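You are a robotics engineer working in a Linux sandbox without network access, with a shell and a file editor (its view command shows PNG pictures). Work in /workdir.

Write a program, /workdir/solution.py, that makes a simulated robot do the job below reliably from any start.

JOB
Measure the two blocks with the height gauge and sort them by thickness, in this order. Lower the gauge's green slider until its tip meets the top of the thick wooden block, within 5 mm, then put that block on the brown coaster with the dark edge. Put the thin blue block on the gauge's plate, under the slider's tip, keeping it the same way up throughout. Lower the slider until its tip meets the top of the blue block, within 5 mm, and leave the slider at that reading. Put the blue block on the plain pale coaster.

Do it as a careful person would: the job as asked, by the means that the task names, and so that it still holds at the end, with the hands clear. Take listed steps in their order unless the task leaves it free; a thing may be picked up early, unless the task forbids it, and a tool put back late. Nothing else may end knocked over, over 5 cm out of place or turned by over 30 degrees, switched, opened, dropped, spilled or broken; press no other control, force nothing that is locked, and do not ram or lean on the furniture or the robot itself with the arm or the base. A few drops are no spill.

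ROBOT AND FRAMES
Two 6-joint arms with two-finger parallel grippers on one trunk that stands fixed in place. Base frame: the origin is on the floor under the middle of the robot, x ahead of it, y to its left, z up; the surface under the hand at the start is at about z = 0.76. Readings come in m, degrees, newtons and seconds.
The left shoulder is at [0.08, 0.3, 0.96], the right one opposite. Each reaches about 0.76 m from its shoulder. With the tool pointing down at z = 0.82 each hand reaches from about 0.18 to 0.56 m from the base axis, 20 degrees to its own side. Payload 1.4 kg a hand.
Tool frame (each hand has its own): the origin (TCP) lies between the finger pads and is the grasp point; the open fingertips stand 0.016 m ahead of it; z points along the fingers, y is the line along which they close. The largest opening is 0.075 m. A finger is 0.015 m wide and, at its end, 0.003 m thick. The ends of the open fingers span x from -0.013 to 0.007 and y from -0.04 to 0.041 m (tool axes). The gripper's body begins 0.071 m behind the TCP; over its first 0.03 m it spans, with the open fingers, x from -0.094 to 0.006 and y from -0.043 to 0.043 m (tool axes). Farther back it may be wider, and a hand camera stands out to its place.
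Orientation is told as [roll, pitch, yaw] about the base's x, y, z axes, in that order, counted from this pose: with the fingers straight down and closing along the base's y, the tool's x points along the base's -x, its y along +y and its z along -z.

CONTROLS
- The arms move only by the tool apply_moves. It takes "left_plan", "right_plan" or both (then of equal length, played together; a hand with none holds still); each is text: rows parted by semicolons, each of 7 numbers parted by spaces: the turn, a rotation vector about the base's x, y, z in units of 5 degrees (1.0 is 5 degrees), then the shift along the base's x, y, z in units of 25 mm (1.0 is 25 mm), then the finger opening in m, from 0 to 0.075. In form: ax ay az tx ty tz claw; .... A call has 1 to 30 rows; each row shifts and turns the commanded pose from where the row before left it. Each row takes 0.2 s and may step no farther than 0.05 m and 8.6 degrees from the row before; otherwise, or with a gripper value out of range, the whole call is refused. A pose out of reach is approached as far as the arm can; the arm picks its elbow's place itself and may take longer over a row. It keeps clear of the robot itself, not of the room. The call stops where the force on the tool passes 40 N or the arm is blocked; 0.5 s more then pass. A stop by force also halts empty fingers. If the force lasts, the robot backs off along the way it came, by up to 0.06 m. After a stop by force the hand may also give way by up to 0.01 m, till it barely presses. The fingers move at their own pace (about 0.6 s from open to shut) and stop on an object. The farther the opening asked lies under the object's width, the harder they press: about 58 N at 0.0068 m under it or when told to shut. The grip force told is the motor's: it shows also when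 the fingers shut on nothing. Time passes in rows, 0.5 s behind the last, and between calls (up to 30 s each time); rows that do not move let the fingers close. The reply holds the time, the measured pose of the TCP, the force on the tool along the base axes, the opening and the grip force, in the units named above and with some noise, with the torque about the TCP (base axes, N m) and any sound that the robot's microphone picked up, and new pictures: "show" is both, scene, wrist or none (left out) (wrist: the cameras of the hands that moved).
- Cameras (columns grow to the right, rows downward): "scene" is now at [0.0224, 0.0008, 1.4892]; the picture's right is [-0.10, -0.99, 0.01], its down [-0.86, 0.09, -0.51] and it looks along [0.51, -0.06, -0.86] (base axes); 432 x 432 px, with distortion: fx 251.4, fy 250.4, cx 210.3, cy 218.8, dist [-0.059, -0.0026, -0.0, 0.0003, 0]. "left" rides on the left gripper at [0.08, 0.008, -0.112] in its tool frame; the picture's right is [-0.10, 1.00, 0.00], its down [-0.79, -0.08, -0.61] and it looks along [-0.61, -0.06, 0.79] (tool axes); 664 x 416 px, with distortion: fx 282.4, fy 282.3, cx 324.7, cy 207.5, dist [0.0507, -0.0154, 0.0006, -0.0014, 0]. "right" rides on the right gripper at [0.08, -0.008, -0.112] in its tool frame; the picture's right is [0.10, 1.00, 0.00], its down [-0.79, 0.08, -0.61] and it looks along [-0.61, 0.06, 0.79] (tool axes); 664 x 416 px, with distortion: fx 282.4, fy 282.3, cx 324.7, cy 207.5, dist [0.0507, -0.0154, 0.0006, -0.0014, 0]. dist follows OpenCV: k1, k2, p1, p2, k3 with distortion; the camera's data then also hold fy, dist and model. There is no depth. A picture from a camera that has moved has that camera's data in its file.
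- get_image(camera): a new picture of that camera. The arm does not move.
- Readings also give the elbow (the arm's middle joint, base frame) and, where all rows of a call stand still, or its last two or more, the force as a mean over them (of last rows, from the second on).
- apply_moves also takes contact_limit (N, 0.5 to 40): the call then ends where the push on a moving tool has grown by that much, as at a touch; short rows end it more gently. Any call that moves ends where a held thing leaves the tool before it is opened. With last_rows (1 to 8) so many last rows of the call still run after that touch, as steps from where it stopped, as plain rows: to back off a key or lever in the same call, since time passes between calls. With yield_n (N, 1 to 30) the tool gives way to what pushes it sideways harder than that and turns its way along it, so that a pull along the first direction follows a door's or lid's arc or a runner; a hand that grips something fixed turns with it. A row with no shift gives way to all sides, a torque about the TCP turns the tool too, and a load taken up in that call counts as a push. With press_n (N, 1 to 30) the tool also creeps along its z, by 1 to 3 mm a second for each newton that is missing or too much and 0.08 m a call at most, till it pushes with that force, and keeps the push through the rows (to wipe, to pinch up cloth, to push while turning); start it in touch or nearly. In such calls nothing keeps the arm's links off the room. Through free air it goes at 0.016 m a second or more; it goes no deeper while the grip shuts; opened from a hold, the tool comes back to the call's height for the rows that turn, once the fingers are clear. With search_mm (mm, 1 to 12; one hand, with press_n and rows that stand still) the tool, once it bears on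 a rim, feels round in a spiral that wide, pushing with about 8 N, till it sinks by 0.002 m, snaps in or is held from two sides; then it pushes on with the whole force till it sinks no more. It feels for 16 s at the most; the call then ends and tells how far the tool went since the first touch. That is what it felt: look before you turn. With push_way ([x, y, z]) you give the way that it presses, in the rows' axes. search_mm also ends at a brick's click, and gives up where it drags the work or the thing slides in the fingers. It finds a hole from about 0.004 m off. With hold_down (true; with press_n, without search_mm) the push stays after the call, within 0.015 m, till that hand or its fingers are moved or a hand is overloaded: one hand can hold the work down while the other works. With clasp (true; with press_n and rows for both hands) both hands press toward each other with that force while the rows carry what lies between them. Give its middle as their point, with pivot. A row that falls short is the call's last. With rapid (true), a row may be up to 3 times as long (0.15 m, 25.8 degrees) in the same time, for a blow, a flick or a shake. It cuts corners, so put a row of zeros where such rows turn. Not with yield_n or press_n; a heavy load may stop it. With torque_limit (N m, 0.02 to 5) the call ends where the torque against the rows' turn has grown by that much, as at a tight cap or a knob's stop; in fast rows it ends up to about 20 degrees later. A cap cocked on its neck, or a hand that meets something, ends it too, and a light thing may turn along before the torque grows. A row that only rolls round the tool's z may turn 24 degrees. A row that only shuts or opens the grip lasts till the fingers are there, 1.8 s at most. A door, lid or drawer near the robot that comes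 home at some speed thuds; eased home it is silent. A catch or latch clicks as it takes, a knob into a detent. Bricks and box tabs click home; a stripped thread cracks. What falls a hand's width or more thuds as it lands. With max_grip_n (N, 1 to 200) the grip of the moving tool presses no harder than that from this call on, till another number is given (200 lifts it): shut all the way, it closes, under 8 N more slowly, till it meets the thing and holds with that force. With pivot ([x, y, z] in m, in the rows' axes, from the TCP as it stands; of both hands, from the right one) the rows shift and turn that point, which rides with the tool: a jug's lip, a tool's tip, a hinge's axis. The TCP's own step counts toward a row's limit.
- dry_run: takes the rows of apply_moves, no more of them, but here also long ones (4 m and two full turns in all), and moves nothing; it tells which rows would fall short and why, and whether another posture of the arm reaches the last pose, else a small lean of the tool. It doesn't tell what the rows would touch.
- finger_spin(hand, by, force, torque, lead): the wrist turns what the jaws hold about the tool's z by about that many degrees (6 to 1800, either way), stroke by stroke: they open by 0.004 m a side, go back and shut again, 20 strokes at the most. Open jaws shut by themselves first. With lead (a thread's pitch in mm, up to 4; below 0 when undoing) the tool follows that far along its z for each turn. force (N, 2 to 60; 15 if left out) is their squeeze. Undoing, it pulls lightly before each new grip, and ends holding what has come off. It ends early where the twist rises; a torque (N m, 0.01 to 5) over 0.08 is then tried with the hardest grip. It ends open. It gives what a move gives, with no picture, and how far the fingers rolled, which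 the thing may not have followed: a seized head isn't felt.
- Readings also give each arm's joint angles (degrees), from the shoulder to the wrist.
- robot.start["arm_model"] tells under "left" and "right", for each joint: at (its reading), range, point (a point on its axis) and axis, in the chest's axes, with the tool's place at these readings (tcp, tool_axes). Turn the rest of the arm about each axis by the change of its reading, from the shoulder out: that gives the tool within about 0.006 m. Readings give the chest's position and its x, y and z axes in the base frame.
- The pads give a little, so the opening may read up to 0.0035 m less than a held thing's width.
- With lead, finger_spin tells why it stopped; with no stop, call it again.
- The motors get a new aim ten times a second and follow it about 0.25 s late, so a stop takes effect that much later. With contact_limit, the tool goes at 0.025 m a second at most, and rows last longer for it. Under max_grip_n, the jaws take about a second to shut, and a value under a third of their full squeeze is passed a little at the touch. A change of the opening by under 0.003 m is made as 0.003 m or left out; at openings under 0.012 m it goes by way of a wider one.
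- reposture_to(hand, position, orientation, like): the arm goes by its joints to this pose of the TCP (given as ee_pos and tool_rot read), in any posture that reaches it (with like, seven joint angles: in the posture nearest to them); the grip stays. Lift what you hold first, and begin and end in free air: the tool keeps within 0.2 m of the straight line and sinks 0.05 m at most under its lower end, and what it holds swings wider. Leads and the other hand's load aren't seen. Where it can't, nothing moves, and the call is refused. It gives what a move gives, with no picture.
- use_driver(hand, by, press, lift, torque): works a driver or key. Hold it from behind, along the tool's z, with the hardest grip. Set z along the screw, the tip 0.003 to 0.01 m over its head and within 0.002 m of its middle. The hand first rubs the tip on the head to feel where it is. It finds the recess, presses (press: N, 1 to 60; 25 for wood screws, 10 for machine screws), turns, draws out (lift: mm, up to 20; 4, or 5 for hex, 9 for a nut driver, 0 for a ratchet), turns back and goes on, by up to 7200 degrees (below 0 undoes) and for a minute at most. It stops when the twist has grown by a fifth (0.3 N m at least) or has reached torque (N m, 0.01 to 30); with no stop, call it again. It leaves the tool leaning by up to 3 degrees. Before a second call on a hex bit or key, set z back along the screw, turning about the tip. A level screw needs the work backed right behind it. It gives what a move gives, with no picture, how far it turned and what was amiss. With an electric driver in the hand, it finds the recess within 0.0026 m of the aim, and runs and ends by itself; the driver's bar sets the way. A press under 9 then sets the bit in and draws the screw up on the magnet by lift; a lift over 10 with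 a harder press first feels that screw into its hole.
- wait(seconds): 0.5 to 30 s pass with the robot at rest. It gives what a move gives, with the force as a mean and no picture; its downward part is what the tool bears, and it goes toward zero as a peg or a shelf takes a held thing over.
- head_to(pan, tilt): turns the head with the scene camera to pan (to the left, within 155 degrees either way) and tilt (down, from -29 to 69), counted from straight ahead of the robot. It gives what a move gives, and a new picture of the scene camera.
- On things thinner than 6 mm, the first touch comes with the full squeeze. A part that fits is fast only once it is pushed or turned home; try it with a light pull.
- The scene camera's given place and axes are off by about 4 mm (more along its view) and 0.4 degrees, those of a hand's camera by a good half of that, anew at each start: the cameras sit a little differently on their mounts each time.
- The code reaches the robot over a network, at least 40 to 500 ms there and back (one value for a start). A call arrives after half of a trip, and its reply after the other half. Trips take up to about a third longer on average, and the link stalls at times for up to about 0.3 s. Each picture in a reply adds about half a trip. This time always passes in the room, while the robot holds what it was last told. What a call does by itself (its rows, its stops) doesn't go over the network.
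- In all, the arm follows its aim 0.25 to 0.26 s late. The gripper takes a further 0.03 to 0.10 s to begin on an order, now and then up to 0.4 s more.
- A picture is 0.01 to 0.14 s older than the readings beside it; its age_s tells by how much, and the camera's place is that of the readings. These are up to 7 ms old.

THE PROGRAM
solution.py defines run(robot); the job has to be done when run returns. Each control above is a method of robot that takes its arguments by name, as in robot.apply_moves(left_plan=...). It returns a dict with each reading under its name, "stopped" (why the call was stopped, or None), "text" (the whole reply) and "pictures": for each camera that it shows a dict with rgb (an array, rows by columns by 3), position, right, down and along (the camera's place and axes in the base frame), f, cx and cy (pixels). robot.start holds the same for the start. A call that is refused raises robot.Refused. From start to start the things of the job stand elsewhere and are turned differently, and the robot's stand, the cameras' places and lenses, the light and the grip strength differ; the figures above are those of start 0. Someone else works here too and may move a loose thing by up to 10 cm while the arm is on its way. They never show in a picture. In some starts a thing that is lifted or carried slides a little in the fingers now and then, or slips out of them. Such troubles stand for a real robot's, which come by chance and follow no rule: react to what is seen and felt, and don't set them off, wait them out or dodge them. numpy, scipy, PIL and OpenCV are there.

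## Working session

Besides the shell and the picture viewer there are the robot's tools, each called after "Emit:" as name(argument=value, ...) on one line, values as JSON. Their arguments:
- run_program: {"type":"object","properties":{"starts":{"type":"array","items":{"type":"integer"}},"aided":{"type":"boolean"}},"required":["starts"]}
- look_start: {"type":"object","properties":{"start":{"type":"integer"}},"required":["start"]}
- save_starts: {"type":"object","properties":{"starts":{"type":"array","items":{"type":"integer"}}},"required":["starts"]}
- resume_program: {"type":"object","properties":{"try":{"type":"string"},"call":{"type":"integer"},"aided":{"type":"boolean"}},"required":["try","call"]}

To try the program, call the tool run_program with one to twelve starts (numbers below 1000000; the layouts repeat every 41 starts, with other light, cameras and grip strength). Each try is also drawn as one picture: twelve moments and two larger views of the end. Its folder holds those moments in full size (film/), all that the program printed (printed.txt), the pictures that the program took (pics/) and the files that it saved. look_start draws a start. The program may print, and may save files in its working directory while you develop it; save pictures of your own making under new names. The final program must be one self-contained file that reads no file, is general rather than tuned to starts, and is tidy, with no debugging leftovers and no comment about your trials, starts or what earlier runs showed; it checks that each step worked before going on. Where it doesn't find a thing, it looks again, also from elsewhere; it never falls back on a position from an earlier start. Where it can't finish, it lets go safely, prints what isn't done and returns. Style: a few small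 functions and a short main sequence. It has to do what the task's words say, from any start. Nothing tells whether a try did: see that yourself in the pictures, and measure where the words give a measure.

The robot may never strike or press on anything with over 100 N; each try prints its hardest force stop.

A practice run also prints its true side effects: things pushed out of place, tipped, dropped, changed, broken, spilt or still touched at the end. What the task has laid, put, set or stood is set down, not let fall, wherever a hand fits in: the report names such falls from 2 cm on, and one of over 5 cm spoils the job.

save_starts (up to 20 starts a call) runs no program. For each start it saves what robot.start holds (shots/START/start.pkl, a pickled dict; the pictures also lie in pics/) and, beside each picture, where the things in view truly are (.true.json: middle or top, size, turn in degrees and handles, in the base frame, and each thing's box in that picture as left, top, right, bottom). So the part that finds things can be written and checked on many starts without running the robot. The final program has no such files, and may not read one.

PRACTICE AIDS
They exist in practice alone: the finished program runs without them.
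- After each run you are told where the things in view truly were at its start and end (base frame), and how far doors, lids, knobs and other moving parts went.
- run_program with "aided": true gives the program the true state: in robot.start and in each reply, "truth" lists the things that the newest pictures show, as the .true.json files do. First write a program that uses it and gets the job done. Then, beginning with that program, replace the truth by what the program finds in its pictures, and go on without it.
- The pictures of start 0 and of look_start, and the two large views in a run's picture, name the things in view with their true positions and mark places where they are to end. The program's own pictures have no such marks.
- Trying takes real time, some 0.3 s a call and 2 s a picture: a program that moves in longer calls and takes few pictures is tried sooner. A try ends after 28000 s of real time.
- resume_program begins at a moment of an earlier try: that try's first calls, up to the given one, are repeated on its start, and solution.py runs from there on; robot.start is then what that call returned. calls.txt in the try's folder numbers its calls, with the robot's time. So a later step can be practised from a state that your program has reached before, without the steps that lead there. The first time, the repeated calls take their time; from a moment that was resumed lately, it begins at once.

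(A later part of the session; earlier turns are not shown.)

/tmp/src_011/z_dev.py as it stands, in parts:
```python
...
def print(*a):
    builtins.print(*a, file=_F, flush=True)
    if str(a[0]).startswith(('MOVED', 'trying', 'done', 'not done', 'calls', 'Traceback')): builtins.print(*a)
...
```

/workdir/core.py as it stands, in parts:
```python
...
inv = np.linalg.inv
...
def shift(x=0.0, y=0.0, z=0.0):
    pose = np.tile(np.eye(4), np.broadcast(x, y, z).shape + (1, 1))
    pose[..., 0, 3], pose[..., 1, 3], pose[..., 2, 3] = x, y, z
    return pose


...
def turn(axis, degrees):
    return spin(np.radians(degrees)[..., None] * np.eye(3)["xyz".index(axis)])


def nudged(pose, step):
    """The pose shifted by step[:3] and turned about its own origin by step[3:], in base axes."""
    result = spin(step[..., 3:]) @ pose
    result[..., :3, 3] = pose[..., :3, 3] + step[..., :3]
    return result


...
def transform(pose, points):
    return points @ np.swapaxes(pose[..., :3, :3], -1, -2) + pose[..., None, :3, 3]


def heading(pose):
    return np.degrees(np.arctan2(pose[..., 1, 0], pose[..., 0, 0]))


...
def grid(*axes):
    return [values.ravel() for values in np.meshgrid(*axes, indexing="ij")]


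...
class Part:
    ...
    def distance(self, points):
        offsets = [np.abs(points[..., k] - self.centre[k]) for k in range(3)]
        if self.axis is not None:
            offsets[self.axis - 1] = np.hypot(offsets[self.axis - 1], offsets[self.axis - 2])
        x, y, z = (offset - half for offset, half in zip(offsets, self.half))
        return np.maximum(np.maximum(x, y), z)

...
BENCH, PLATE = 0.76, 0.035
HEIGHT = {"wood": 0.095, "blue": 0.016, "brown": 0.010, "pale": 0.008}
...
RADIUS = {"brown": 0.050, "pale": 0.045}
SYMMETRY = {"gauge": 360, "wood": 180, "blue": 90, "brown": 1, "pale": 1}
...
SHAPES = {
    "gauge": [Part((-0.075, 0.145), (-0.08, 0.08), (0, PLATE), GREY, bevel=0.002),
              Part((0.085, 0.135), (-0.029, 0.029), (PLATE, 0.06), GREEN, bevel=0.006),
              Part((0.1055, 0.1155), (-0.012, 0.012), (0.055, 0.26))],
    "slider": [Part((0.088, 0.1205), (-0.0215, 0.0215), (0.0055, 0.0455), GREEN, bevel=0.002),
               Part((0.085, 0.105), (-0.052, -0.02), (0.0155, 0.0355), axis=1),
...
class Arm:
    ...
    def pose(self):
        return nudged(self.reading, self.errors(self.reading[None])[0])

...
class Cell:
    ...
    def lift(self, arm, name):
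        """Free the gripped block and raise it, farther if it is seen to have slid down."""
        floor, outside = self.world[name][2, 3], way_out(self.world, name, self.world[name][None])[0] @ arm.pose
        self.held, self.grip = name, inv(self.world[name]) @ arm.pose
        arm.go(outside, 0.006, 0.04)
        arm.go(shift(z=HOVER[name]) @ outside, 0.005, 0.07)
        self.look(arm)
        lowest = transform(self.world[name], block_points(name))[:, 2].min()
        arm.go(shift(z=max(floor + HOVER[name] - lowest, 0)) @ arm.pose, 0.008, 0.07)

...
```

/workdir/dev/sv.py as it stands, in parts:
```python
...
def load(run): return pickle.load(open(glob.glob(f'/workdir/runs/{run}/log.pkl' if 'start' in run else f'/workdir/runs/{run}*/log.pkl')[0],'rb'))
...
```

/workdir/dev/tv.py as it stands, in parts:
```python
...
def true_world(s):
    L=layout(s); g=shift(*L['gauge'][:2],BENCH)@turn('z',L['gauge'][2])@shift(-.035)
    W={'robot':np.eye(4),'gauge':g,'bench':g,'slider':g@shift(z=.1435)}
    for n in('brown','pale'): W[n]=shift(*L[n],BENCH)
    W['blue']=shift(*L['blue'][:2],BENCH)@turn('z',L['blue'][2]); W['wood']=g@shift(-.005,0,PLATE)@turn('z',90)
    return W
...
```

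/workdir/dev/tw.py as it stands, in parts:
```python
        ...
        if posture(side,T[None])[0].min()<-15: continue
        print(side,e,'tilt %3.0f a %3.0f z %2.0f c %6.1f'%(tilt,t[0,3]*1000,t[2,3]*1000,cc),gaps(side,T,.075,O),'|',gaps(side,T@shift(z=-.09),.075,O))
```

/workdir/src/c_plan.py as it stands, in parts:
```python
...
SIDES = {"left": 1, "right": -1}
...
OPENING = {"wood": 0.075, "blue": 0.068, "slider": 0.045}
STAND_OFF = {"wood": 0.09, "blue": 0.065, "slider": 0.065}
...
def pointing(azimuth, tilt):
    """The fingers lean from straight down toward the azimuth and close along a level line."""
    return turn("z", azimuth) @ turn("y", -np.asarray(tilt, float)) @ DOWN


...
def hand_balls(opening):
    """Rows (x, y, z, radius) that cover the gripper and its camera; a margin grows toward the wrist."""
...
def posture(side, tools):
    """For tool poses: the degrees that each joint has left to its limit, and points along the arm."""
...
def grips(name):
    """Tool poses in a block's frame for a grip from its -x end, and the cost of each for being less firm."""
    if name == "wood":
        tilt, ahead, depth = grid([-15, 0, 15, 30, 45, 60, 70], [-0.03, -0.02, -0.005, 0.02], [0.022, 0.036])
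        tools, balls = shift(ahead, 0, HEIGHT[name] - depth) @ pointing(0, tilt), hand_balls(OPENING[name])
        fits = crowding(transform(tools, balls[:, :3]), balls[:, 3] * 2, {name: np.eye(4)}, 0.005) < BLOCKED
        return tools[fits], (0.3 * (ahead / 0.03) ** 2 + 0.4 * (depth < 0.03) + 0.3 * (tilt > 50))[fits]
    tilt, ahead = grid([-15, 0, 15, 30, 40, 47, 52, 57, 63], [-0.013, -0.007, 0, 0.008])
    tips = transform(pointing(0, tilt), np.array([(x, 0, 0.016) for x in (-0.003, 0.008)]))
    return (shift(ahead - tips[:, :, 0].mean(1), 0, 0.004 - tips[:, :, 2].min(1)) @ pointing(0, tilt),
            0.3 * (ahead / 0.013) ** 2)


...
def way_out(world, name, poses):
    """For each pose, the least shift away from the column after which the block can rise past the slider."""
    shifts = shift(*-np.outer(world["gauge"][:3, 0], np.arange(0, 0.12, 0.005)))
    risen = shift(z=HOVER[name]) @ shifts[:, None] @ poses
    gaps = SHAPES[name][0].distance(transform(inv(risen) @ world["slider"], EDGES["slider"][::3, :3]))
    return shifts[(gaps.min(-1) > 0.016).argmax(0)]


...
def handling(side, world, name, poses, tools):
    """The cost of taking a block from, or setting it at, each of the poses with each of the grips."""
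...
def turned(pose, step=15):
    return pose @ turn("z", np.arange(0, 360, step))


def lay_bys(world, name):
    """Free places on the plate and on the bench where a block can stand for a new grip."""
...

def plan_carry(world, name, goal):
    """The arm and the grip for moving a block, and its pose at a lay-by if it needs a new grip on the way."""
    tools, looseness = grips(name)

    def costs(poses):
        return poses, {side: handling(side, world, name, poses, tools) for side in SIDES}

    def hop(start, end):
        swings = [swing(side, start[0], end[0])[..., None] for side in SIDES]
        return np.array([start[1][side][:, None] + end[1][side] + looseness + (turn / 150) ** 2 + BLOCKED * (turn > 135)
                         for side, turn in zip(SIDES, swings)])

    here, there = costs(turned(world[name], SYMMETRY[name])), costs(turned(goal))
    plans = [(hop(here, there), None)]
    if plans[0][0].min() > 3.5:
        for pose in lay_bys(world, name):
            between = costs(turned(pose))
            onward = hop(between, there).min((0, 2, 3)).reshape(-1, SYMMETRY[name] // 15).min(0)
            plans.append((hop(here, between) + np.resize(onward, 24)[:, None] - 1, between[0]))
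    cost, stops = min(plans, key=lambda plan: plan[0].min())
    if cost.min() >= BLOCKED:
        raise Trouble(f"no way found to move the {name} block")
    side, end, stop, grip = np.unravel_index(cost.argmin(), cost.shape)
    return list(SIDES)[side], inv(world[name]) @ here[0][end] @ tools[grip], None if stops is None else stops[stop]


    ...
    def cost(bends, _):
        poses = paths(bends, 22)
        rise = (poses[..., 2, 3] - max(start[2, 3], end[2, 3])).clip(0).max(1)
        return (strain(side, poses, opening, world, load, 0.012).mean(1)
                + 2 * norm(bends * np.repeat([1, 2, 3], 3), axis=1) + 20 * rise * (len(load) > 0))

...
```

View /workdir/runs/015_start35/film.png

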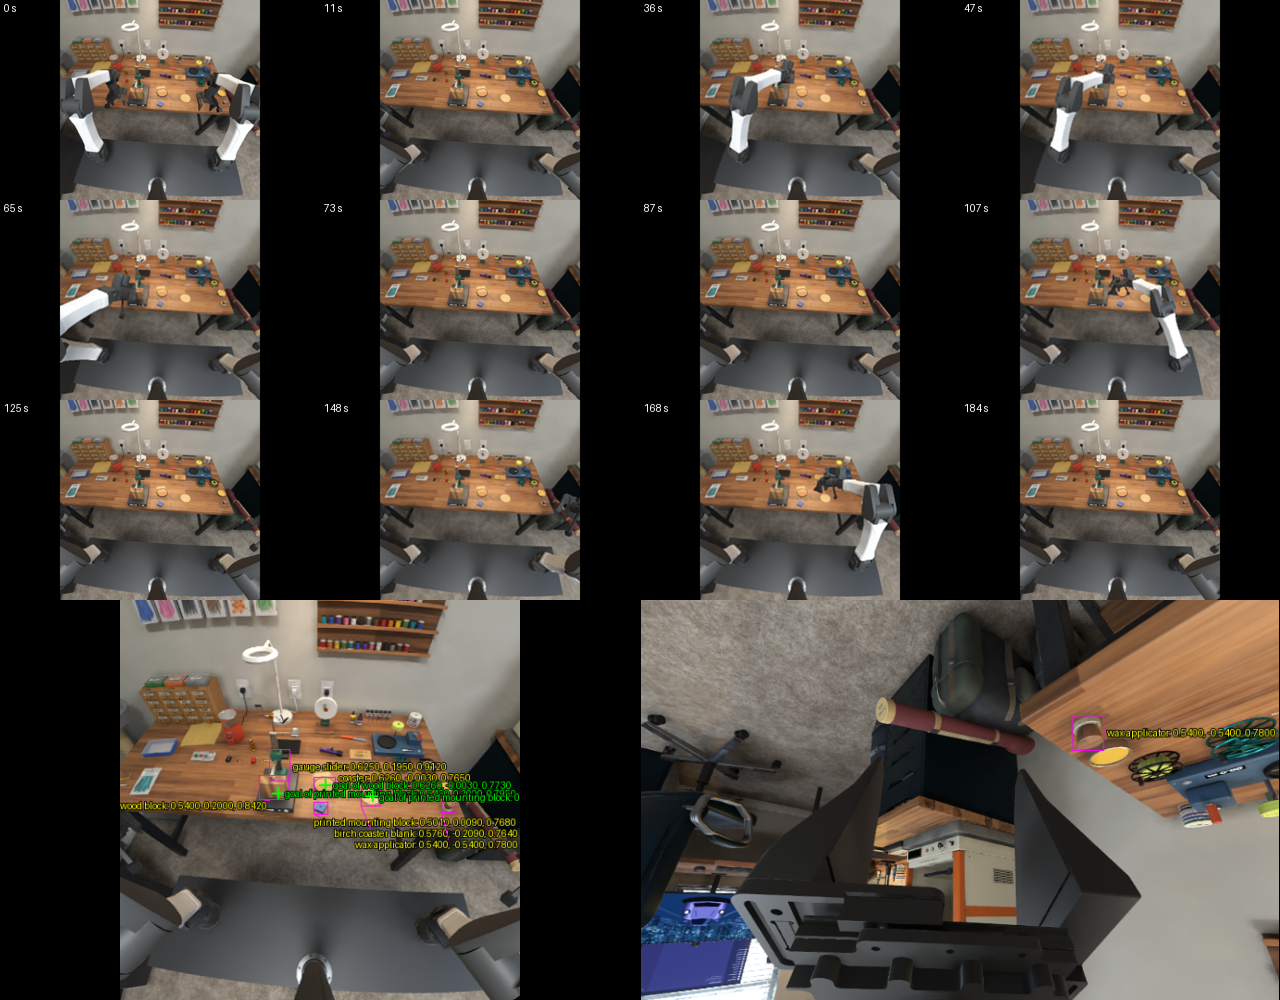

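```bash
cd /workdir; cat > /tmp/l.py <<'EOF'
import sys; sys.path.insert(0,'/workdir/dev')
from tv import *
for s in range(41):
    W=true_world(s); g=W['gauge']; l=lambda n:(inv(g)@W[n])[:2,3]*1000
    print('%2d gauge %4.0f %4.0f %4.0f'%(s,*g[:2,3]*1000,heading(g)),' blue %4.0f %4.0f %4.0f brown %4.0f %4.0f pale %4.0f %4.0f'%(*l('blue'),(heading(W['blue'])-heading(g)+45)%90-45,*l('brown'),*l('pale')))
st=pickle.load(open('/workdir/shots/35/start.pkl','rb'))
for j in st['arm_model']['right']['joints'] if 'joints' in st['arm_model']['right'] else [st['arm_model']['right']]: print(j)
EOF
python /tmp/l.py
```

```text
 0 gauge  492   74  -45  blue  -49 -153   -8 brown   93 -171 pale  -35 -378
 1 gauge  598   38  -45  blue  -67 -151  -20 brown   95 -190 pale  -30 -293
 2 gauge  598   38  -45  blue  -67 -182   -4 brown   47 -215 pale   14 -360
 3 gauge  598   38  -45  blue  -69 -173   -7 brown   65 -170 pale  -39 -327
 4 gauge  492    3  -45  blue  -42 -183   44 brown   85 -161 pale   41 -383
 5 gauge  527  -32  -45  blue  -52 -124   30 brown  100 -168 pale  104 -365
 6 gauge  527   38  -45  blue  -22 -132  -11 brown   95 -190 pale   95 -350
 7 gauge  527   38  -45  blue  -71 -143   -9 brown  108 -247 pale  -49 -385
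 8 gauge  395  400    0  blue  -31 -127   -1 brown   86 -156 pale   98 -347
 9 gauge  669   38  -45  blue  -12 -273  -18 brown   47 -158 pale  -49 -419
10 gauge  527   38  -45  blue  -67 -182   35 brown   52 -144 pale   88 -319
11 gauge  598   38  -45  blue  -35 -135   34 brown  116 -251 pale  -14 -371
12 gauge  563    3  -45  blue  -42 -220  -41 brown   81 -196 pale   -8 -342
13 gauge  527  -32  -45  blue  -23 -150   -7 brown  104 -150 pale  -42 -310
14 gauge  545  200    0  blue  -51 -191   12 brown  106 -283 pale  -41 -394
15 gauge  527   38  -45  blue  -24 -124   42 brown  123 -282 pale  -38 -233
16 gauge  527   38  -45  blue   -9 -141   22 brown   89 -176 pale  -21 -385
17 gauge  669   38  -45  blue  -62 -141    7 brown  110 -266 pale   11 -416
18 gauge  669   38  -45  blue  -47 -139  -10 brown  117 -296 pale  -32 -267
19 gauge  598   38  -45  blue  -38 -146    3 brown   77 -165 pale   16 -350
20 gauge  495  250    0  blue  -66 -139   40 brown  108 -272 pale   50 -406
21 gauge  598   38  -45  blue  -71 -154    5 brown  107 -297 pale  -36 -348
22 gauge  563   74  -45  blue  -16 -178   -5 brown  114 -315 pale  -43 -305
23 gauge  527   38  -45  blue  -70 -221  -31 brown  115 -267 pale  -24 -392
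24 gauge  527   38  -45  blue  -56 -163  -13 brown   95 -190 pale  -24 -264
25 gauge  527  -32  -45  blue  -20 -213    3 brown   83 -197 pale   -8 -387
26 gauge  563    3  -45  blue  -37 -176  -20 brown  121 -277 pale  -28 -322
27 gauge  598   38  -45  blue  -30 -204  -25 brown   90 -280 pale  -57 -404
28 gauge  563    3  -45  blue  -54 -150   28 brown   76 -153 pale   63 -284
29 gauge  563    3  -45  blue  -67 -209   -3 brown   91 -144 pale  -42 -371
30 gauge  563   74  -45  blue    3 -206   13 brown  109 -264 pale  -57 -352
31 gauge  527   38  -45  blue  -17 -145   26 brown    8 -270 pale   -0 -422
32 gauge  563    3  -45  blue  -56 -195  -15 brown  124 -262 pale   18 -416
33 gauge  563    3  -45  blue    2 -273    7 brown   64 -161 pale   56 -382
34 gauge  669   38  -45  blue    3 -235   41 brown  102 -252 pale   -6 -409
35 gauge  545  200    0  blue  -44 -191  -22 brown   81 -203 pale   31 -409
36 gauge  527   38  -45  blue  -48 -124  -35 brown  112 -306 pale  -48 -378
37 gauge  527   38  -45  blue  -73 -180  -40 brown   88 -175 pale  107 -334
38 gauge  492    3  -45  blue  -23 -136    8 brown   99 -202 pale   67 -321
39 gauge  527   38  -45  blue  -60 -158   32 brown   64 -168 pale  102 -319
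40 gauge  527   38  -45  blue  -30 -204  -25 brown   94 -259 pale   30 -421
{'at': [-0.26, 26.87, 0.0, 93.3, 59.54, 90.41, -0.27], 'range': [[-148.0, 173.0], [-88.0, 118.0], [0.0, 0.0], [2.0, 175.0], [-88.0, 88.0], [2.0, 178.0], [-118.0, 118.0]], 'point': [[0.06, -0.3, -0.0409], [0.08, -0.3001, 0.0], [0.08, -0.3001, 0.0], [0.1993, -0.3006, 0.2355], [0.4413, -0.3017, 0.1642], [0.4811, -0.3019, 0.0904], [0.4418, -0.302, 0.0549]], 'axis': [[0.0, 0.0, 1.0], [0.0045, 1.0, 0.0], [0.0, 0.0, 0.0], [0.0045, 1.0, 0.0], [0.0045, 1.0, 0.0], [-1.0, 0.0045, -0.005], [0.0049, -0.0071, -1.0]], 'slides': [False, False, False, False, False, False, False], 'tcp': [0.3985, -0.3029, -0.0763], 'tool_axes': [[-1.0, -0.0002, -0.0049], [-0.0002, 1.0, -0.0071], [0.0049, -0.0071, -1.0]]}
```

```bash
cd /workdir; cp -r src /tmp/src_015; cat > /tmp/e.py <<'EOF'
import sys; sys.path.insert(0,'/workdir/dev'); from ed import *
sub(C,'''        tilt, ahead, depth = grid([-15, 0, 15, 30, 45, 60, 70], [-0.03, -0.02, -0.005, 0.02], [0.022, 0.036])
        tools, balls = shift(ahead, 0, HEIGHT[name] - depth) @ pointing(0, tilt), hand_balls(OPENING[name])
''','''        tilt, roll, ahead, depth = grid([-15, 0, 15, 30, 45, 60, 70], [0, 180], [-0.03, -0.02, -0.005, 0.02], [0.022, 0.036])
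        tools = shift(ahead, 0, HEIGHT[name] - depth) @ pointing(0, tilt) @ turn("z", roll)
        balls = hand_balls(OPENING[name])
''')
EOF
python /tmp/e.py
sed -i "s/print(side,e,'tilt/if t[1,1]<0: print(side,e,'tilt/" dev/tw.py; python dev/tw.py 35 | awk '$10<100 || $4>=15'
```

```text
left 0 tilt  15 a  20 z 73 c  326.0 slack  -9(j2) gap  -5 slider2 [ -8.  58. -43.] | slack -34(j2) gap  23 slider2 [-11.  40.  16.]
left 1 tilt  15 a -30 z 73 c  105.4 slack  15(j4) gap  21 slider2 [  8. -49. -18.] | slack -10(j2) gap  35 slider2 [  8. -40.  16.]
left 1 tilt  15 a -20 z 73 c  378.6 slack  15(j4) gap  13 slider2 [  8. -52. -27.] | slack  -9(j4) gap  28 slider2 [  8. -40.  16.]
left 1 tilt  15 a  -5 z 73 c  348.2 slack  16(j4) gap  -0 slider2 [  8. -55. -36.] | slack  -8(j4) gap  25 slider2 [ -1. -40.  16.]
left 1 tilt  15 a  20 z 73 c  128.8 slack  17(j4) gap  -5 slider2 [ -8. -58. -43.] | slack  -6(j4) gap  23 slider2 [-11. -40.  16.]
left 1 tilt  30 a -30 z 73 c  106.9 slack  15(j4) gap  23 slider2 [  8. -47. -10.] | slack -10(j4) gap  48 slider0 [  8. -45.  -3.]
left 1 tilt  30 a -30 z 59 c  284.1 slack  18(j4) gap  29 slider3 [  8. -38.  -3.] | slack  -5(j4) gap  48 slider0 [  8. -45.  -3.]
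left 1 tilt  30 a -20 z 73 c  336.0 slack  17(j4) gap  16 slider2 [  8. -49. -18.] | slack  -8(j4) gap  44 slider2 [  8. -40.  16.]
left 1 tilt  30 a -20 z 59 c  138.2 slack  19(j4) gap  22 slider2 [  8. -52. -27.] | slack  -4(j4) gap  44 slider2 [  8. -40.  16.]
left 1 tilt  45 a -30 z 73 c  281.2 slack  13(j4) gap  25 slider3 [  8. -38.  10.] | slack -25(j2) gap  55 slider0 [  8. -40.  16.]
left 1 tilt  45 a -30 z 59 c  130.9 slack  15(j4) gap  30 slider3 [  8. -38.  -3.] | slack -15(j4) gap  55 slider0 [  8. -40.  16.]
left 1 tilt  45 a -20 z 73 c  134.1 slack  15(j4) gap  21 slider2 [  8. -49. -18.] | slack -15(j4) gap  51 slider0 [  8. -42.  10.]
left 1 tilt  45 a -20 z 59 c  104.6 slack  17(j4) gap  27 slider2 [  8. -52. -27.] | slack -10(j4) gap  51 slider0 [  8. -42.  10.]
left 1 tilt  45 a  -5 z 73 c  340.3 slack  18(j4) gap  12 slider2 [  8. -52. -27.] | slack  -9(j4) gap  46 slider2 [  8. -40.  16.]
left 1 tilt  45 a  -5 z 59 c  265.7 slack  20(j4) gap  18 slider2 [  8. -55. -36.] | slack  -5(j4) gap  46 slider2 [  8. -40.  16.]
left 1 tilt  60 a -30 z 73 c  119.5 slack   5(j4) gap  23 slider3 [  8. -38.  16.] | slack -29(j2) gap  68 slider0 [  8. -40.  16.]
left 1 tilt  60 a -30 z 59 c  350.9 slack   7(j4) gap  21 gauge0 [-72. -58. -43.] | slack -29(j2) gap  68 slider0 [  8. -40.  16.]
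left 1 tilt  60 a -20 z 73 c  289.8 slack   8(j4) gap  21 slider3 [  8. -38.  10.] | slack -28(j2) gap  58 slider0 [  8. -40.  16.]
left 1 tilt  60 a -20 z 59 c  258.5 slack  10(j4) gap  16 gauge0 [-72. -58. -43.] | slack -28(j2) gap  58 slider0 [  8. -40.  16.]
left 1 tilt  60 a  -5 z 73 c  116.9 slack  13(j4) gap  18 gauge0 [-90. -62. -50.] | slack -26(j2) gap  51 slider0 [  8. -42.  10.]
left 1 tilt  60 a  -5 z 59 c  323.1 slack  14(j4) gap  11 gauge0 [-90. -62. -50.] | slack -26(j2) gap  51 slider0 [  8. -42.  10.]
left 1 tilt  70 a -30 z 73 c  323.5 slack  -8(j4) gap  18 gauge0 [-72. -58. -43.] | slack -37(j4) gap  69 bench0 [-90. -62. -50.]
left 1 tilt  70 a -30 z 59 c  317.6 slack  -7(j4) gap  13 gauge0 [-72. -58. -43.] | slack -35(j4) gap  55 bench0 [-90. -62. -50.]
left 1 tilt  70 a -20 z 73 c  137.7 slack  -3(j4) gap  15 gauge0 [-90. -62. -50.] | slack -35(j4) gap  64 gauge1 [-11. -40.  16.]
left 1 tilt  70 a -20 z 59 c  124.4 slack  -2(j4) gap   4 gauge0 [-72. -58. -43.] | slack -34(j4) gap  55 bench0 [-90. -62. -50.]
left 1 tilt  70 a  -5 z 73 c  153.3 slack   3(j4) gap   3 gauge0 [-90. -62. -50.] | slack -33(j4) gap  52 slider0 [  8. -40.  16.]
left 1 tilt  70 a  -5 z 59 c  139.1 slack   5(j4) gap   0 gauge0 [-90. -62. -50.] | slack -32(j4) gap  49 gauge1 [-11. -40.  16.]
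```

```bash
cd /workdir; cat > /tmp/t.py <<'EOF'
import sys; sys.path.insert(0,'/workdir/dev')
from tv import *
exec(open('/workdir/src/c_plan.py').read())
W=true_world(35); pose=turned(W['wood'],180)[1]
for roll in 0,180:
  for tilt in 0,15,30,45,60:
    for depth in .022,.036:
        g=shift(-.03,0,.095-depth)@pointing(0,tilt)@turn('z',roll); o=''
        for bt,d in (tilt,0),(tilt,.06),(tilt,.09),(60,.07),(90,.06),(90,.08):
            T=pose@shift(-d*np.sin(np.radians(bt)),0,d*np.cos(np.radians(bt)))@g; s=posture('left',T[None])[0][:,0]; o+='  %d/%d: %3.0f %3.0f'%(bt,d*1000,s[2],s[4])
        print(roll,tilt,depth,o)
print('yawed')
for roll in 0,180:
  for tilt in 15,30,45,60:
    for yaw in 8,15:
        g=shift(-.03,0,.095-.036)@pointing(yaw,tilt)@turn('z',roll); o=''
        for d in 0,.06,.09:
            T=pose@g@shift(z=-d); s=posture('left',T[None])[0][:,0]; o+='  %d: %3.0f %3.0f'%(d*1000,s[2],s[4])
        print(roll,tilt,yaw,o)
EOF
python /tmp/t.py; grep -n "plan carry\|took\|lifted\|survey" runs/*_start14/detail.txt | cut -c1-170 | tail -20
```

```text
0 0 0.022   0/0:   7   8  0/60: -25 -15  0/90: -29 -18  60/70:   6   3  90/60:  14  11  90/80:  15  12
0 0 0.036   0/0:  10  11  0/60: -10  -6  0/90: -27 -16  60/70:   9   6  90/60:  17  14  90/80:  18  15
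0 15 0.022   15/0:  14  12  15/60:  -4  -3  15/90: -26 -17  60/70:   6   3  90/60:  15  11  90/80:  15  10
0 15 0.036   15/0:  16  15  15/60:   2   1  15/90: -13 -10  60/70:  10   6  90/60:  18  14  90/80:  17  13
0 30 0.022   30/0:  17  14  30/60:   2  -1  30/90: -16 -14  60/70:   4  -0  90/60:  13   8  90/80:  11   6
0 30 0.036   30/0:  20  17  30/60:   7   3  30/90:  -5  -7  60/70:   9   4  90/60:  16  11  90/80:  14   9
0 45 0.022   45/0:  18  13  45/60:   1  -5  45/90: -25 -22  60/70:  -1  -7  90/60:   8   2  90/80:   3  -3
0 45 0.036   45/0:  20  16  45/60:   5  -1  45/90:  -9 -13  60/70:   3  -3  90/60:  11   5  90/80:   6   0
0 60 0.022   60/0:  14   6  60/60: -12 -19  60/90: -28 -31  60/70: -25 -28  90/60:  -7 -14  90/80: -25 -27
0 60 0.036   60/0:  15   9  60/60:  -7 -15  60/90: -27 -30  60/70: -15 -21  90/60:  -3 -11  90/80: -18 -22
180 0 0.022   0/0:  16  12  0/60:  -2  -4  0/90: -26 -19  60/70:   7   3  90/60:  15  12  90/80:  14  11
180 0 0.036   0/0:  18  15  0/60:   4   1  0/90: -11 -10  60/70:  11   7  90/60:  18  15  90/80:  17  14
180 15 0.022   15/0:  19  15  15/60:   4   1  15/90: -10 -10  60/70:   6   3  90/60:  14  11  90/80:  11   9
180 15 0.036   15/0:  21  18  15/60:   8   4  15/90:  -2  -5  60/70:   9   6  90/60:  16  13  90/80:  13  12
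180 30 0.022   30/0:  19  15  30/60:   5   0  30/90:  -9 -10  60/70:   2  -1  90/60:   9   7  90/80:   4   3
180 30 0.036   30/0:  21  18  30/60:   8   4  30/90:  -3  -5  60/70:   5   2  90/60:  11   9  90/80:   6   6
180 45 0.022   45/0:  16  13  45/60:  -1  -5  45/90: -25 -21  60/70:  -7  -9  90/60:   0  -1  90/80: -10  -8
180 45 0.036   45/0:  17  15  45/60:   2  -2  45/90: -15 -15  60/70:  -4  -6  90/60:   2   1  90/80:  -8  -5
180 60 0.022   60/0:   9   5  60/60: -26 -24  60/90: -29 -28  60/70: -27 -25  90/60: -26 -21  90/80: -29 -24
180 60 0.036   60/0:   9   7  60/60: -25 -22  60/90: -29 -27  60/70: -27 -24  90/60: -26 -20  90/80: -29 -22
yawed
0 15 8   0:  18  18  60:   6   5  90:  -4  -4
0 15 15   0:  19  21  60:   9   8  90:   1   1
0 30 8   0:  26  25  60:  17  12  90:  10   5
0 30 15   0:  31  31  60:  25  19  90:  20  13
0 45 8   0:  31  29  60:  23  15  90:  16   6
0 45 15   0:  39  40  60:  34  27  90:  30  19
0 60 8   0:  33  30  60:  22  11  90:  15   0
0 60 15   0:  46  48  60:  39  30  90:  34  20
180 15 8   0:  28  23  60:  19  11  90:  12   4
180 15 15   0:  34  28  60:  27  16  90:  21  10
180 30 8   0:  32  28  60:  24  15  90:  18   8
180 30 15   0:  41  36  60:  35  24  90:  31  18
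180 45 8   0:  33  30  60:  25  16  90:  19   8
180 45 15   0:  45  43  60:  40  29  90:  36  22
180 60 8   0:  31  30  60:  21  11  90:  13   1
180 60 15   0:  46  50  60:  40  31  90:  35  21
runs/010_start14/detail.txt:103:[99] t=225 survey ga(545 204 760 -1) wo(735 -162 760 -97) bl(489 6 760 15) br(644 -85 760 1) pa(497 -197 760 1) rd 95.5 | ga 0.67/0.79 sl 
runs/011_start14/detail.txt:4:[3] t=12 survey ga(541 197 760 1) wo(533 195 795 -88) bl(489 6 760 15) br(643 -85 760 1) pa(498 -197 760 0) rd 107.0 | ga 0.65/0.71 sl 0.77/
runs/011_start14/detail.txt:16:  [13] took slider left width 18.4 off [ 1.3 -0.2  0.9] [-0.1  0.  -0.2]
runs/011_start14/detail.txt:26:[26] t=64 survey ga(541 197 760 1) wo(533 195 795 -88) bl(488 6 760 15) br(644 -85 760 0) pa(498 -197 760 0) rd 95.1 | ga 0.64/0.72 sl 0.76
runs/011_start14/detail.txt:27:  plan carry wood right tilt 70 [30. -0. 59.] None 2.2890049959177956
runs/011_start14/detail.txt:38:  [37] took wood right width 44.6 off [0.7 0.  0.8] [-0.4  0.2 -0.2]
runs/011_start14/detail.txt:49:  [43] lifted width 44.6
runs/011_start14/detail.txt:68:[61] t=137 survey ga(541 196 760 1) wo(650 -82 770 -137) bl(489 6 760 15) br(644 -85 760 0) pa(491 -202 760 1) rd 96.8 | ga 0.69/0.78 sl 0.
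runs/011_start14/detail.txt:69:[62] t=141 survey ga(540 196 760 1) wo(650 -81 770 -138) bl(489 6 760 15) br(644 -85 760 -0) pa(490 -202 760 1) rd 96.8 | ga 0.68/0.78 sl 0
runs/011_start14/detail.txt:70:  plan carry blue left tilt 56 [-18.9  -0.   19.6] None 2.81397969610416
runs/011_start14/detail.txt:79:  [70] took blue left width 41.0 off [ 0.5 -1.   0.2] [-0.1  0.1 -0. ]
runs/011_start14/detail.txt:87:  [73] lifted width 41.0
runs/011_start14/detail.txt:104:[89] t=195 survey ga(541 196 760 1) wo(650 -82 770 -138) bl(547 195 795 2) br(644 -85 760 -0) pa(491 -202 760 1) rd 100.3 | ga 0.69/0.78 s
runs/011_start14/detail.txt:116:  [99] took slider left width 18.6 off [ 1.5 -0.1  1.9] [-0.1 -0.1  0.1]
runs/011_start14/detail.txt:125:[111] t=248 survey ga(541 196 760 1) wo(650 -82 770 -138) bl(547 195 795 1) br(644 -85 760 -0) pa(491 -202 760 1) rd 15.1 | ga 0.70/0.83 s
runs/011_start14/detail.txt:126:  plan carry blue left tilt 56 [-11.9   0.   19.6] None 4.378176562815225
runs/011_start14/detail.txt:135:  [119] took blue left width 41.2 off [ 1.  -0.4  1.6] [-0.5 -0.2  0.1]
runs/011_start14/detail.txt:146:  [124] lifted width 41.2
runs/011_start14/detail.txt:160:[139] t=309 survey ga(540 196 760 1) wo(650 -82 770 -138) bl(493 -208 768 -50) br(644 -85 760 -0) pa(491 -202 760 1) rd 15.0 | ga 0.69/0.8
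runs/011_start14/detail.txt:161:[140] t=314 survey ga(540 196 760 0) wo(650 -82 770 -138) bl(494 -208 768 -50) br(644 -85 760 -0) pa(491 -202 760 1) rd 15.0 | ga 0.69/0.8
```

```bash
cd /workdir; cp /tmp/src_015/c_plan.py src/c_plan.py; cat > /tmp/e.py <<'EOF'
import sys; sys.path.insert(0,'/workdir/dev'); from ed import *
sub(C,'''    here, there = costs(turned(world[name], SYMMETRY[name])), costs(turned(goal))
    plans = [(hop(here, there), None)]
    if plans[0][0].min() > 3.5:
        for pose in lay_bys(world, name):
            between = costs(turned(pose))
            onward = hop(between, there).min((0, 2, 3)).reshape(-1, SYMMETRY[name] // 15).min(0)
            plans.append((hop(here, between) + np.resize(onward, 24)[:, None] - 1, between[0]))
''','''    here, there = first_holds(world, name, tools), costs(turned(goal))
    plans = [(hop(here, there), None)]
    if plans[0][0].min() > 3.5:
        for pose in lay_bys(world, name):
            between = costs(turned(pose))
            onward = hop(between, there).min((0, 2, 3)).reshape(-1, SYMMETRY[name] // 15).min(0)
            plans.append((hop(here, between) + np.resize(onward, 24)[:, None] - 1, between[0]))
''')
sub(C,'''def plan_carry(world, name, goal):''','''def first_holds(world, name, tools):
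    """The poses in which a block can be held where it lies, and their costs: the pads may turn it a little."""
    pivot = shift(0.02 - SHAPES[name][0].half[0])
    skews = np.tile(pivot @ turn("z", [0, -14, 14]) @ inv(pivot), (360 // SYMMETRY[name], 1, 1))
    poses = np.repeat(turned(world[name], SYMMETRY[name]), 3, 0) @ skews
    extra = np.abs(heading(skews))[:, None] / 20 + ((skews[:, None] @ tools)[..., 1, 3] / 0.003) ** 2
    return poses, {side: handling(side, world, name, poses, tools) + extra for side in SIDES}


def plan_carry(world, name, goal):''')
sub(J,'''        floor, outside = self.world[name][2, 3], way_out(self.world, name, self.world[name][None])[0] @ arm.pose
        self.held, self.grip = name, inv(self.world[name]) @ arm.pose
''','''        grip = inv(self.world[name]) @ arm.pose
        askew = (heading(grip @ turn("z", 90)) + 45) % 90 - 45
        self.held, self.grip = name, nudged(grip, np.radians([0, 0, 0, 0, 0, -askew]))
        pose = arm.pose @ inv(self.grip)
        floor, outside = pose[2, 3], way_out(self.world, name, pose[None])[0] @ arm.pose
''')
EOF
python /tmp/e.py
cat > dev/tq.py <<'EOF'
# offline planner under perturbed perception: prints chosen grips and their margins
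import sys,time; sys.path.insert(0,'/workdir/dev')
from tv import *
src=open('/workdir/src/c_plan.py').read().replace("return list(SIDES)[side], inv(world[name]) @ here[0][end] @ tools[grip], None if stops is None else stops[stop]","global LAST; LAST=(cost.min(),end%3,tools[grip]); return list(SIDES)[side], inv(world[name]) @ here[0][end] @ tools[grip], None if stops is None else stops[stop]")
exec(src)
def margins(side,W,name,tool):
    ts=np.array([tool@shift(z=-b*STAND_OFF[name]) for b in (0,.3,.6,1)]); sl,links=posture(side,ts); b=hand_balls(OPENING[name]); pts=transform(ts,b[:,:3]); best=(1,'')
    for n,p in W.items():
        for i,part in enumerate(SHAPES[n]):
            g=(part.distance(transform(inv(p),pts))-b[:,3]).min()
            if not(n in('bench','gauge','brown','pale') and name=='blue' and i<1+(n in RADIUS)): best=min(best,(g,n[:2]+str(i)))
    return 's%2.0f g%2.0f%s'%(sl.min(),best[0]*1000,best[1])
def one(W,name,goal):
    try: side,grip,stop=plan_carry(W,name,goal)
    except Trouble: return ' NONE'
    c,sk,t=LAST; return ' | %s %s t%2.0f a%3.0f z%2.0f sk%d c%4.1f %s%s'%(name[0].upper(),side[0],np.degrees(np.arctan2(t[0,2],-t[2,2])),t[0,3]*1000,t[2,3]*1000,sk,c,margins(side,W,name,W[name]@grip),'' if stop is None else ' VIA')
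r2=np.random.default_rng(int(time.time()))
for s in [int(a) for a in sys.argv[1:] if a.isdigit()]:
    W=true_world(s); t=time.time()
    if 'p' in sys.argv:
        d=shift(*r2.normal(size=2)*.006)
        W={n:p if n=='robot' else d@p for n,p in W.items()}
        W['wood']=shift(*r2.normal(size=2)*.002)@W['wood']@turn('z',r2.normal()*3)
    W['slider']=W['gauge']@shift(z=.13); o='%2d'%s+one(W,'wood',W['brown']@shift(z=.01))
    if 'b' in sys.argv:
        W['wood']=W['brown']@shift(z=.01)@turn('z',heading(W['gauge'])-70); o+=one(W,'blue',W['gauge']@shift(-.005,0,PLATE))
        W['blue']=W['gauge']@shift(-.005,0,PLATE)@turn('z',r2.uniform(0,90)); W['slider']=W['gauge']@shift(z=.051); o+=one(W,'blue',W['pale']@shift(z=.008))
    print(o,'%.0fs'%(time.time()-t),flush=True)
EOF
(python dev/tq.py b $(seq 0 2 40) > /tmp/a.txt & python dev/tq.py b $(seq 1 2 39) > /tmp/b.txt; wait); sort -n /tmp/a.txt /tmp/b.txt
```

```text
 0 | W r t45 a-30 z59 sk0 c 1.3 s55 g10sl2 | B l t52 a-18 z20 sk0 c 2.9 s17 g13bl0 | B l t57 a-25 z19 sk0 c 6.1 s30 g13bl0 4s
 1 | W r t45 a-30 z59 sk0 c 1.3 s29 g10sl2 | B l t52 a-18 z20 sk0 c 2.8 s44 g13bl0 | B l t52 a-11 z20 sk0 c 4.2 s53 g13bl0 3s
 2 | W r t45 a-30 z59 sk0 c 1.4 s29 g10sl2 | B l t52 a-18 z20 sk0 c 2.8 s37 g13bl0 | B l t52 a-18 z20 sk0 c 4.6 s48 g13bl0 3s
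 3 | W r t45 a-30 z59 sk0 c 1.3 s29 g10sl2 | B l t52 a-18 z20 sk0 c 2.7 s37 g13bl0 | B l t52 a-18 z20 sk0 c 4.6 s38 g12sl2 3s
 4 | W r t45 a-30 z59 sk0 c 1.3 s55 g10sl2 | B l t52 a-18 z20 sk0 c 2.9 s37 g13bl0 | B l t52 a-11 z20 sk0 c 4.4 s35 g13bl0 4s
 5 | W r t45 a-30 z59 sk0 c 1.3 s59 g10sl2 | B l t52 a-18 z20 sk0 c 3.0 s39 g11ro0 | B r t40 a -8 z21 sk0 c 4.7 s46 g13bl0 4s
 6 | W r t45 a-30 z59 sk0 c 1.3 s53 g10sl2 | B r t52 a-24 z20 sk0 c 3.6 s21 g13bl0 | B l t52 a-11 z20 sk0 c 4.6 s50 g13bl0 5s
 7 | W r t45 a-30 z59 sk0 c 1.4 s53 g10sl2 | B l t52 a-18 z20 sk0 c 2.8 s24 g13bl0 | B l t52 a-18 z20 sk0 c 4.6 s40 g13bl0 4s
 8 | W l t45 a-30 z59 sk1 c 2.3 s22 g 9wo0 | B r t52 a-18 z20 sk0 c 5.5 s24 g13bl0 VIA | B l t30 a -6 z22 sk0 c 4.4 s40 g13bl0 5s
 9 | W r t70 a-30 z59 sk0 c 1.5 s36 g14wo0 | B l t52 a-24 z20 sk0 c 3.2 s52 g13bl0 | B l t52 a-11 z20 sk0 c 4.4 s25 g13bl0 2s
10 | W r t45 a-30 z59 sk0 c 1.3 s53 g10sl2 | B l t52 a-18 z20 sk0 c 3.1 s27 g13bl0 | B l t52 a-11 z20 sk0 c 4.4 s48 g13bl0 4s
11 | W r t45 a-30 z59 sk0 c 1.4 s29 g10sl2 | B l t52 a-18 z20 sk0 c 2.8 s45 g13bl0 | B l t52 a-11 z20 sk0 c 4.3 s50 g13bl0 3s
12 | W r t45 a-30 z59 sk0 c 1.3 s48 g10sl2 | B l t52 a-18 z20 sk0 c 2.8 s40 g13bl0 | B l t52 a-11 z20 sk0 c 4.2 s57 g13bl0 3s
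13 | W r t45 a-30 z59 sk0 c 1.3 s59 g10sl2 | B l t52 a-18 z20 sk0 c 2.9 s48 g13bl0 | B l t47 a-10 z21 sk0 c 4.1 s55 g13bl0 3s
14 | W r t70 a-30 z59 sk1 c 2.5 s23 g 9wo0 | B l t52 a-18 z20 sk0 c 2.8 s30 g13bl0 | B l t52 a-11 z20 sk0 c 4.4 s46 g13bl0 3s
15 | W r t45 a-30 z59 sk0 c 1.4 s53 g10sl2 | B l t52 a-18 z20 sk0 c 3.2 s34 g13bl0 | B l t40 a -8 z21 sk0 c 4.1 s56 g13bl0 3s
16 | W r t45 a-30 z59 sk0 c 1.3 s53 g10sl2 | B l t52 a-18 z20 sk0 c 3.0 s44 g13bl0 | B l t47 a-10 z21 sk0 c 4.2 s42 g13bl0 4s
17 | W r t70 a-30 z59 sk0 c 1.7 s36 g14wo0 | B l t52 a-18 z20 sk0 c 2.9 s53 g13bl0 | B l t52 a-11 z20 sk0 c 4.4 s25 g13bl0 2s
18 | W r t70 a-30 z59 sk0 c 1.7 s36 g14wo0 | B l t52 a-18 z20 sk0 c 3.3 s53 g13bl0 | B l t52 a-18 z20 sk0 c 4.9 s 7 g13bl0 3s
19 | W r t45 a-30 z59 sk0 c 1.3 s29 g10sl2 | B l t52 a-18 z20 sk0 c 2.8 s44 g13bl0 | B l t52 a-11 z20 sk0 c 4.3 s50 g13bl0 3s
20 | W r t70 a-30 z59 sk0 c 2.0 s12 g14wo0 | B l t52 a-18 z20 sk0 c 3.2 s19 g13bl0 | B l t52 a-18 z20 sk0 c 4.9 s35 g13bl0 3s
21 | W r t45 a-30 z59 sk0 c 1.4 s29 g10sl2 | B l t52 a-18 z20 sk0 c 2.7 s35 g13bl0 | B l t52 a-11 z20 sk0 c 4.1 s48 g13bl0 3s
22 | W r t45 a-30 z59 sk0 c 1.5 s34 g10sl2 | B l t52 a-18 z20 sk0 c 2.7 s37 g13bl0 | B l t47 a-10 z21 sk0 c 4.2 s60 g13bl0 4s
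23 | W r t45 a-30 z59 sk0 c 1.4 s53 g10sl2 | B l t52 a-18 z20 sk0 c 2.7 s30 g13bl0 | B l t47 a-10 z21 sk0 c 4.3 s56 g13bl0 4s
24 | W r t45 a-30 z59 sk0 c 1.3 s53 g10sl2 | B l t52 a-18 z20 sk0 c 2.8 s28 g13bl0 | B l t47 a-10 z21 sk0 c 4.3 s56 g13bl0 4s
25 | W r t45 a-30 z59 sk0 c 1.3 s59 g10sl2 | B l t52 a-18 z20 sk0 c 2.8 s54 g13bl0 | B l t52 a-11 z20 sk0 c 4.5 s32 g13bl0 3s
26 | W r t45 a-30 z59 sk0 c 1.3 s48 g10sl2 | B l t52 a-18 z20 sk0 c 2.7 s48 g13bl0 | B l t47 a-10 z21 sk0 c 4.1 s51 g13bl0 3s
27 | W r t45 a-30 z59 sk0 c 1.4 s29 g10sl2 | B l t52 a-18 z20 sk0 c 2.7 s48 g13bl0 | B l t52 a-11 z20 sk0 c 4.1 s53 g13bl0 5s
28 | W r t45 a-30 z59 sk0 c 1.3 s48 g10sl2 | B l t52 a-18 z20 sk0 c 2.8 s44 g13bl0 | B r t47 a-17 z21 sk0 c 5.2 s49 g 9sl2 5s
29 | W r t45 a-30 z59 sk0 c 1.3 s48 g10sl2 | B l t52 a-18 z20 sk0 c 2.7 s37 g13bl0 | B l t52 a-11 z20 sk0 c 4.3 s36 g13bl0 5s
30 | W r t45 a-30 z59 sk0 c 1.4 s34 g10sl2 | B l t52 a-18 z20 sk0 c 2.9 s44 g13bl0 | B l t47 a-10 z21 sk0 c 4.3 s60 g13bl0 5s
31 | W r t45 a-30 z59 sk0 c 1.5 s53 g10sl2 | B l t52 a-18 z20 sk0 c 3.7 s44 g10wo0 | B l t40 a -0 z21 sk0 c 5.2 s54 g13bl0 7s
32 | W r t45 a-30 z59 sk0 c 1.3 s48 g10sl2 | B l t52 a-18 z20 sk0 c 2.6 s41 g13bl0 | B l t52 a-11 z20 sk0 c 4.2 s57 g13bl0 4s
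33 | W r t45 a-30 z59 sk0 c 1.3 s48 g10sl2 | B l t52 a-18 z20 sk0 c 2.8 s54 g13bl0 | B l t52 a-11 z20 sk0 c 4.5 s56 g13bl0 5s
34 | W r t70 a-30 z59 sk0 c 1.7 s36 g14wo0 | B l t52 a-24 z20 sk0 c 3.4 s29 g13bl0 | B l t52 a-11 z20 sk0 c 4.3 s24 g13bl0 3s
35 | W r t70 a-30 z59 sk1 c 2.4 s23 g 9wo0 | B l t52 a-18 z20 sk0 c 2.8 s46 g13bl0 | B l t47 a-10 z21 sk0 c 5.5 s46 g13bl0 VIA 4s
36 | W r t45 a-30 z59 sk0 c 1.5 s53 g10sl2 | B r t52 a-24 z20 sk0 c 3.0 s34 g 6ro0 | B l t52 a-11 z20 sk0 c 4.6 s31 g13bl0 4s
37 | W r t45 a-30 z59 sk0 c 1.3 s53 g10sl2 | B l t52 a-18 z20 sk0 c 2.8 s36 g13bl0 | B l t52 a-11 z20 sk0 c 4.6 s45 g13bl0 6s
38 | W r t45 a-30 z59 sk0 c 1.4 s55 g10sl2 | B l t52 a-18 z20 sk0 c 2.9 s37 g13bl0 | B l t52 a-18 z20 sk0 c 5.0 s44 g13bl0 3s
39 | W r t45 a-30 z59 sk0 c 1.3 s53 g10sl2 | B l t47 a-17 z21 sk0 c 3.6 s30 g13bl0 | B l t52 a-11 z20 sk0 c 4.6 s48 g13bl0 9s
40 | W r t45 a-30 z59 sk0 c 1.4 s53 g10sl2 | B l t52 a-18 z20 sk0 c 2.8 s38 g13bl0 | B l t52 a-11 z20 sk0 c 4.6 s49 g13bl0 4s
```

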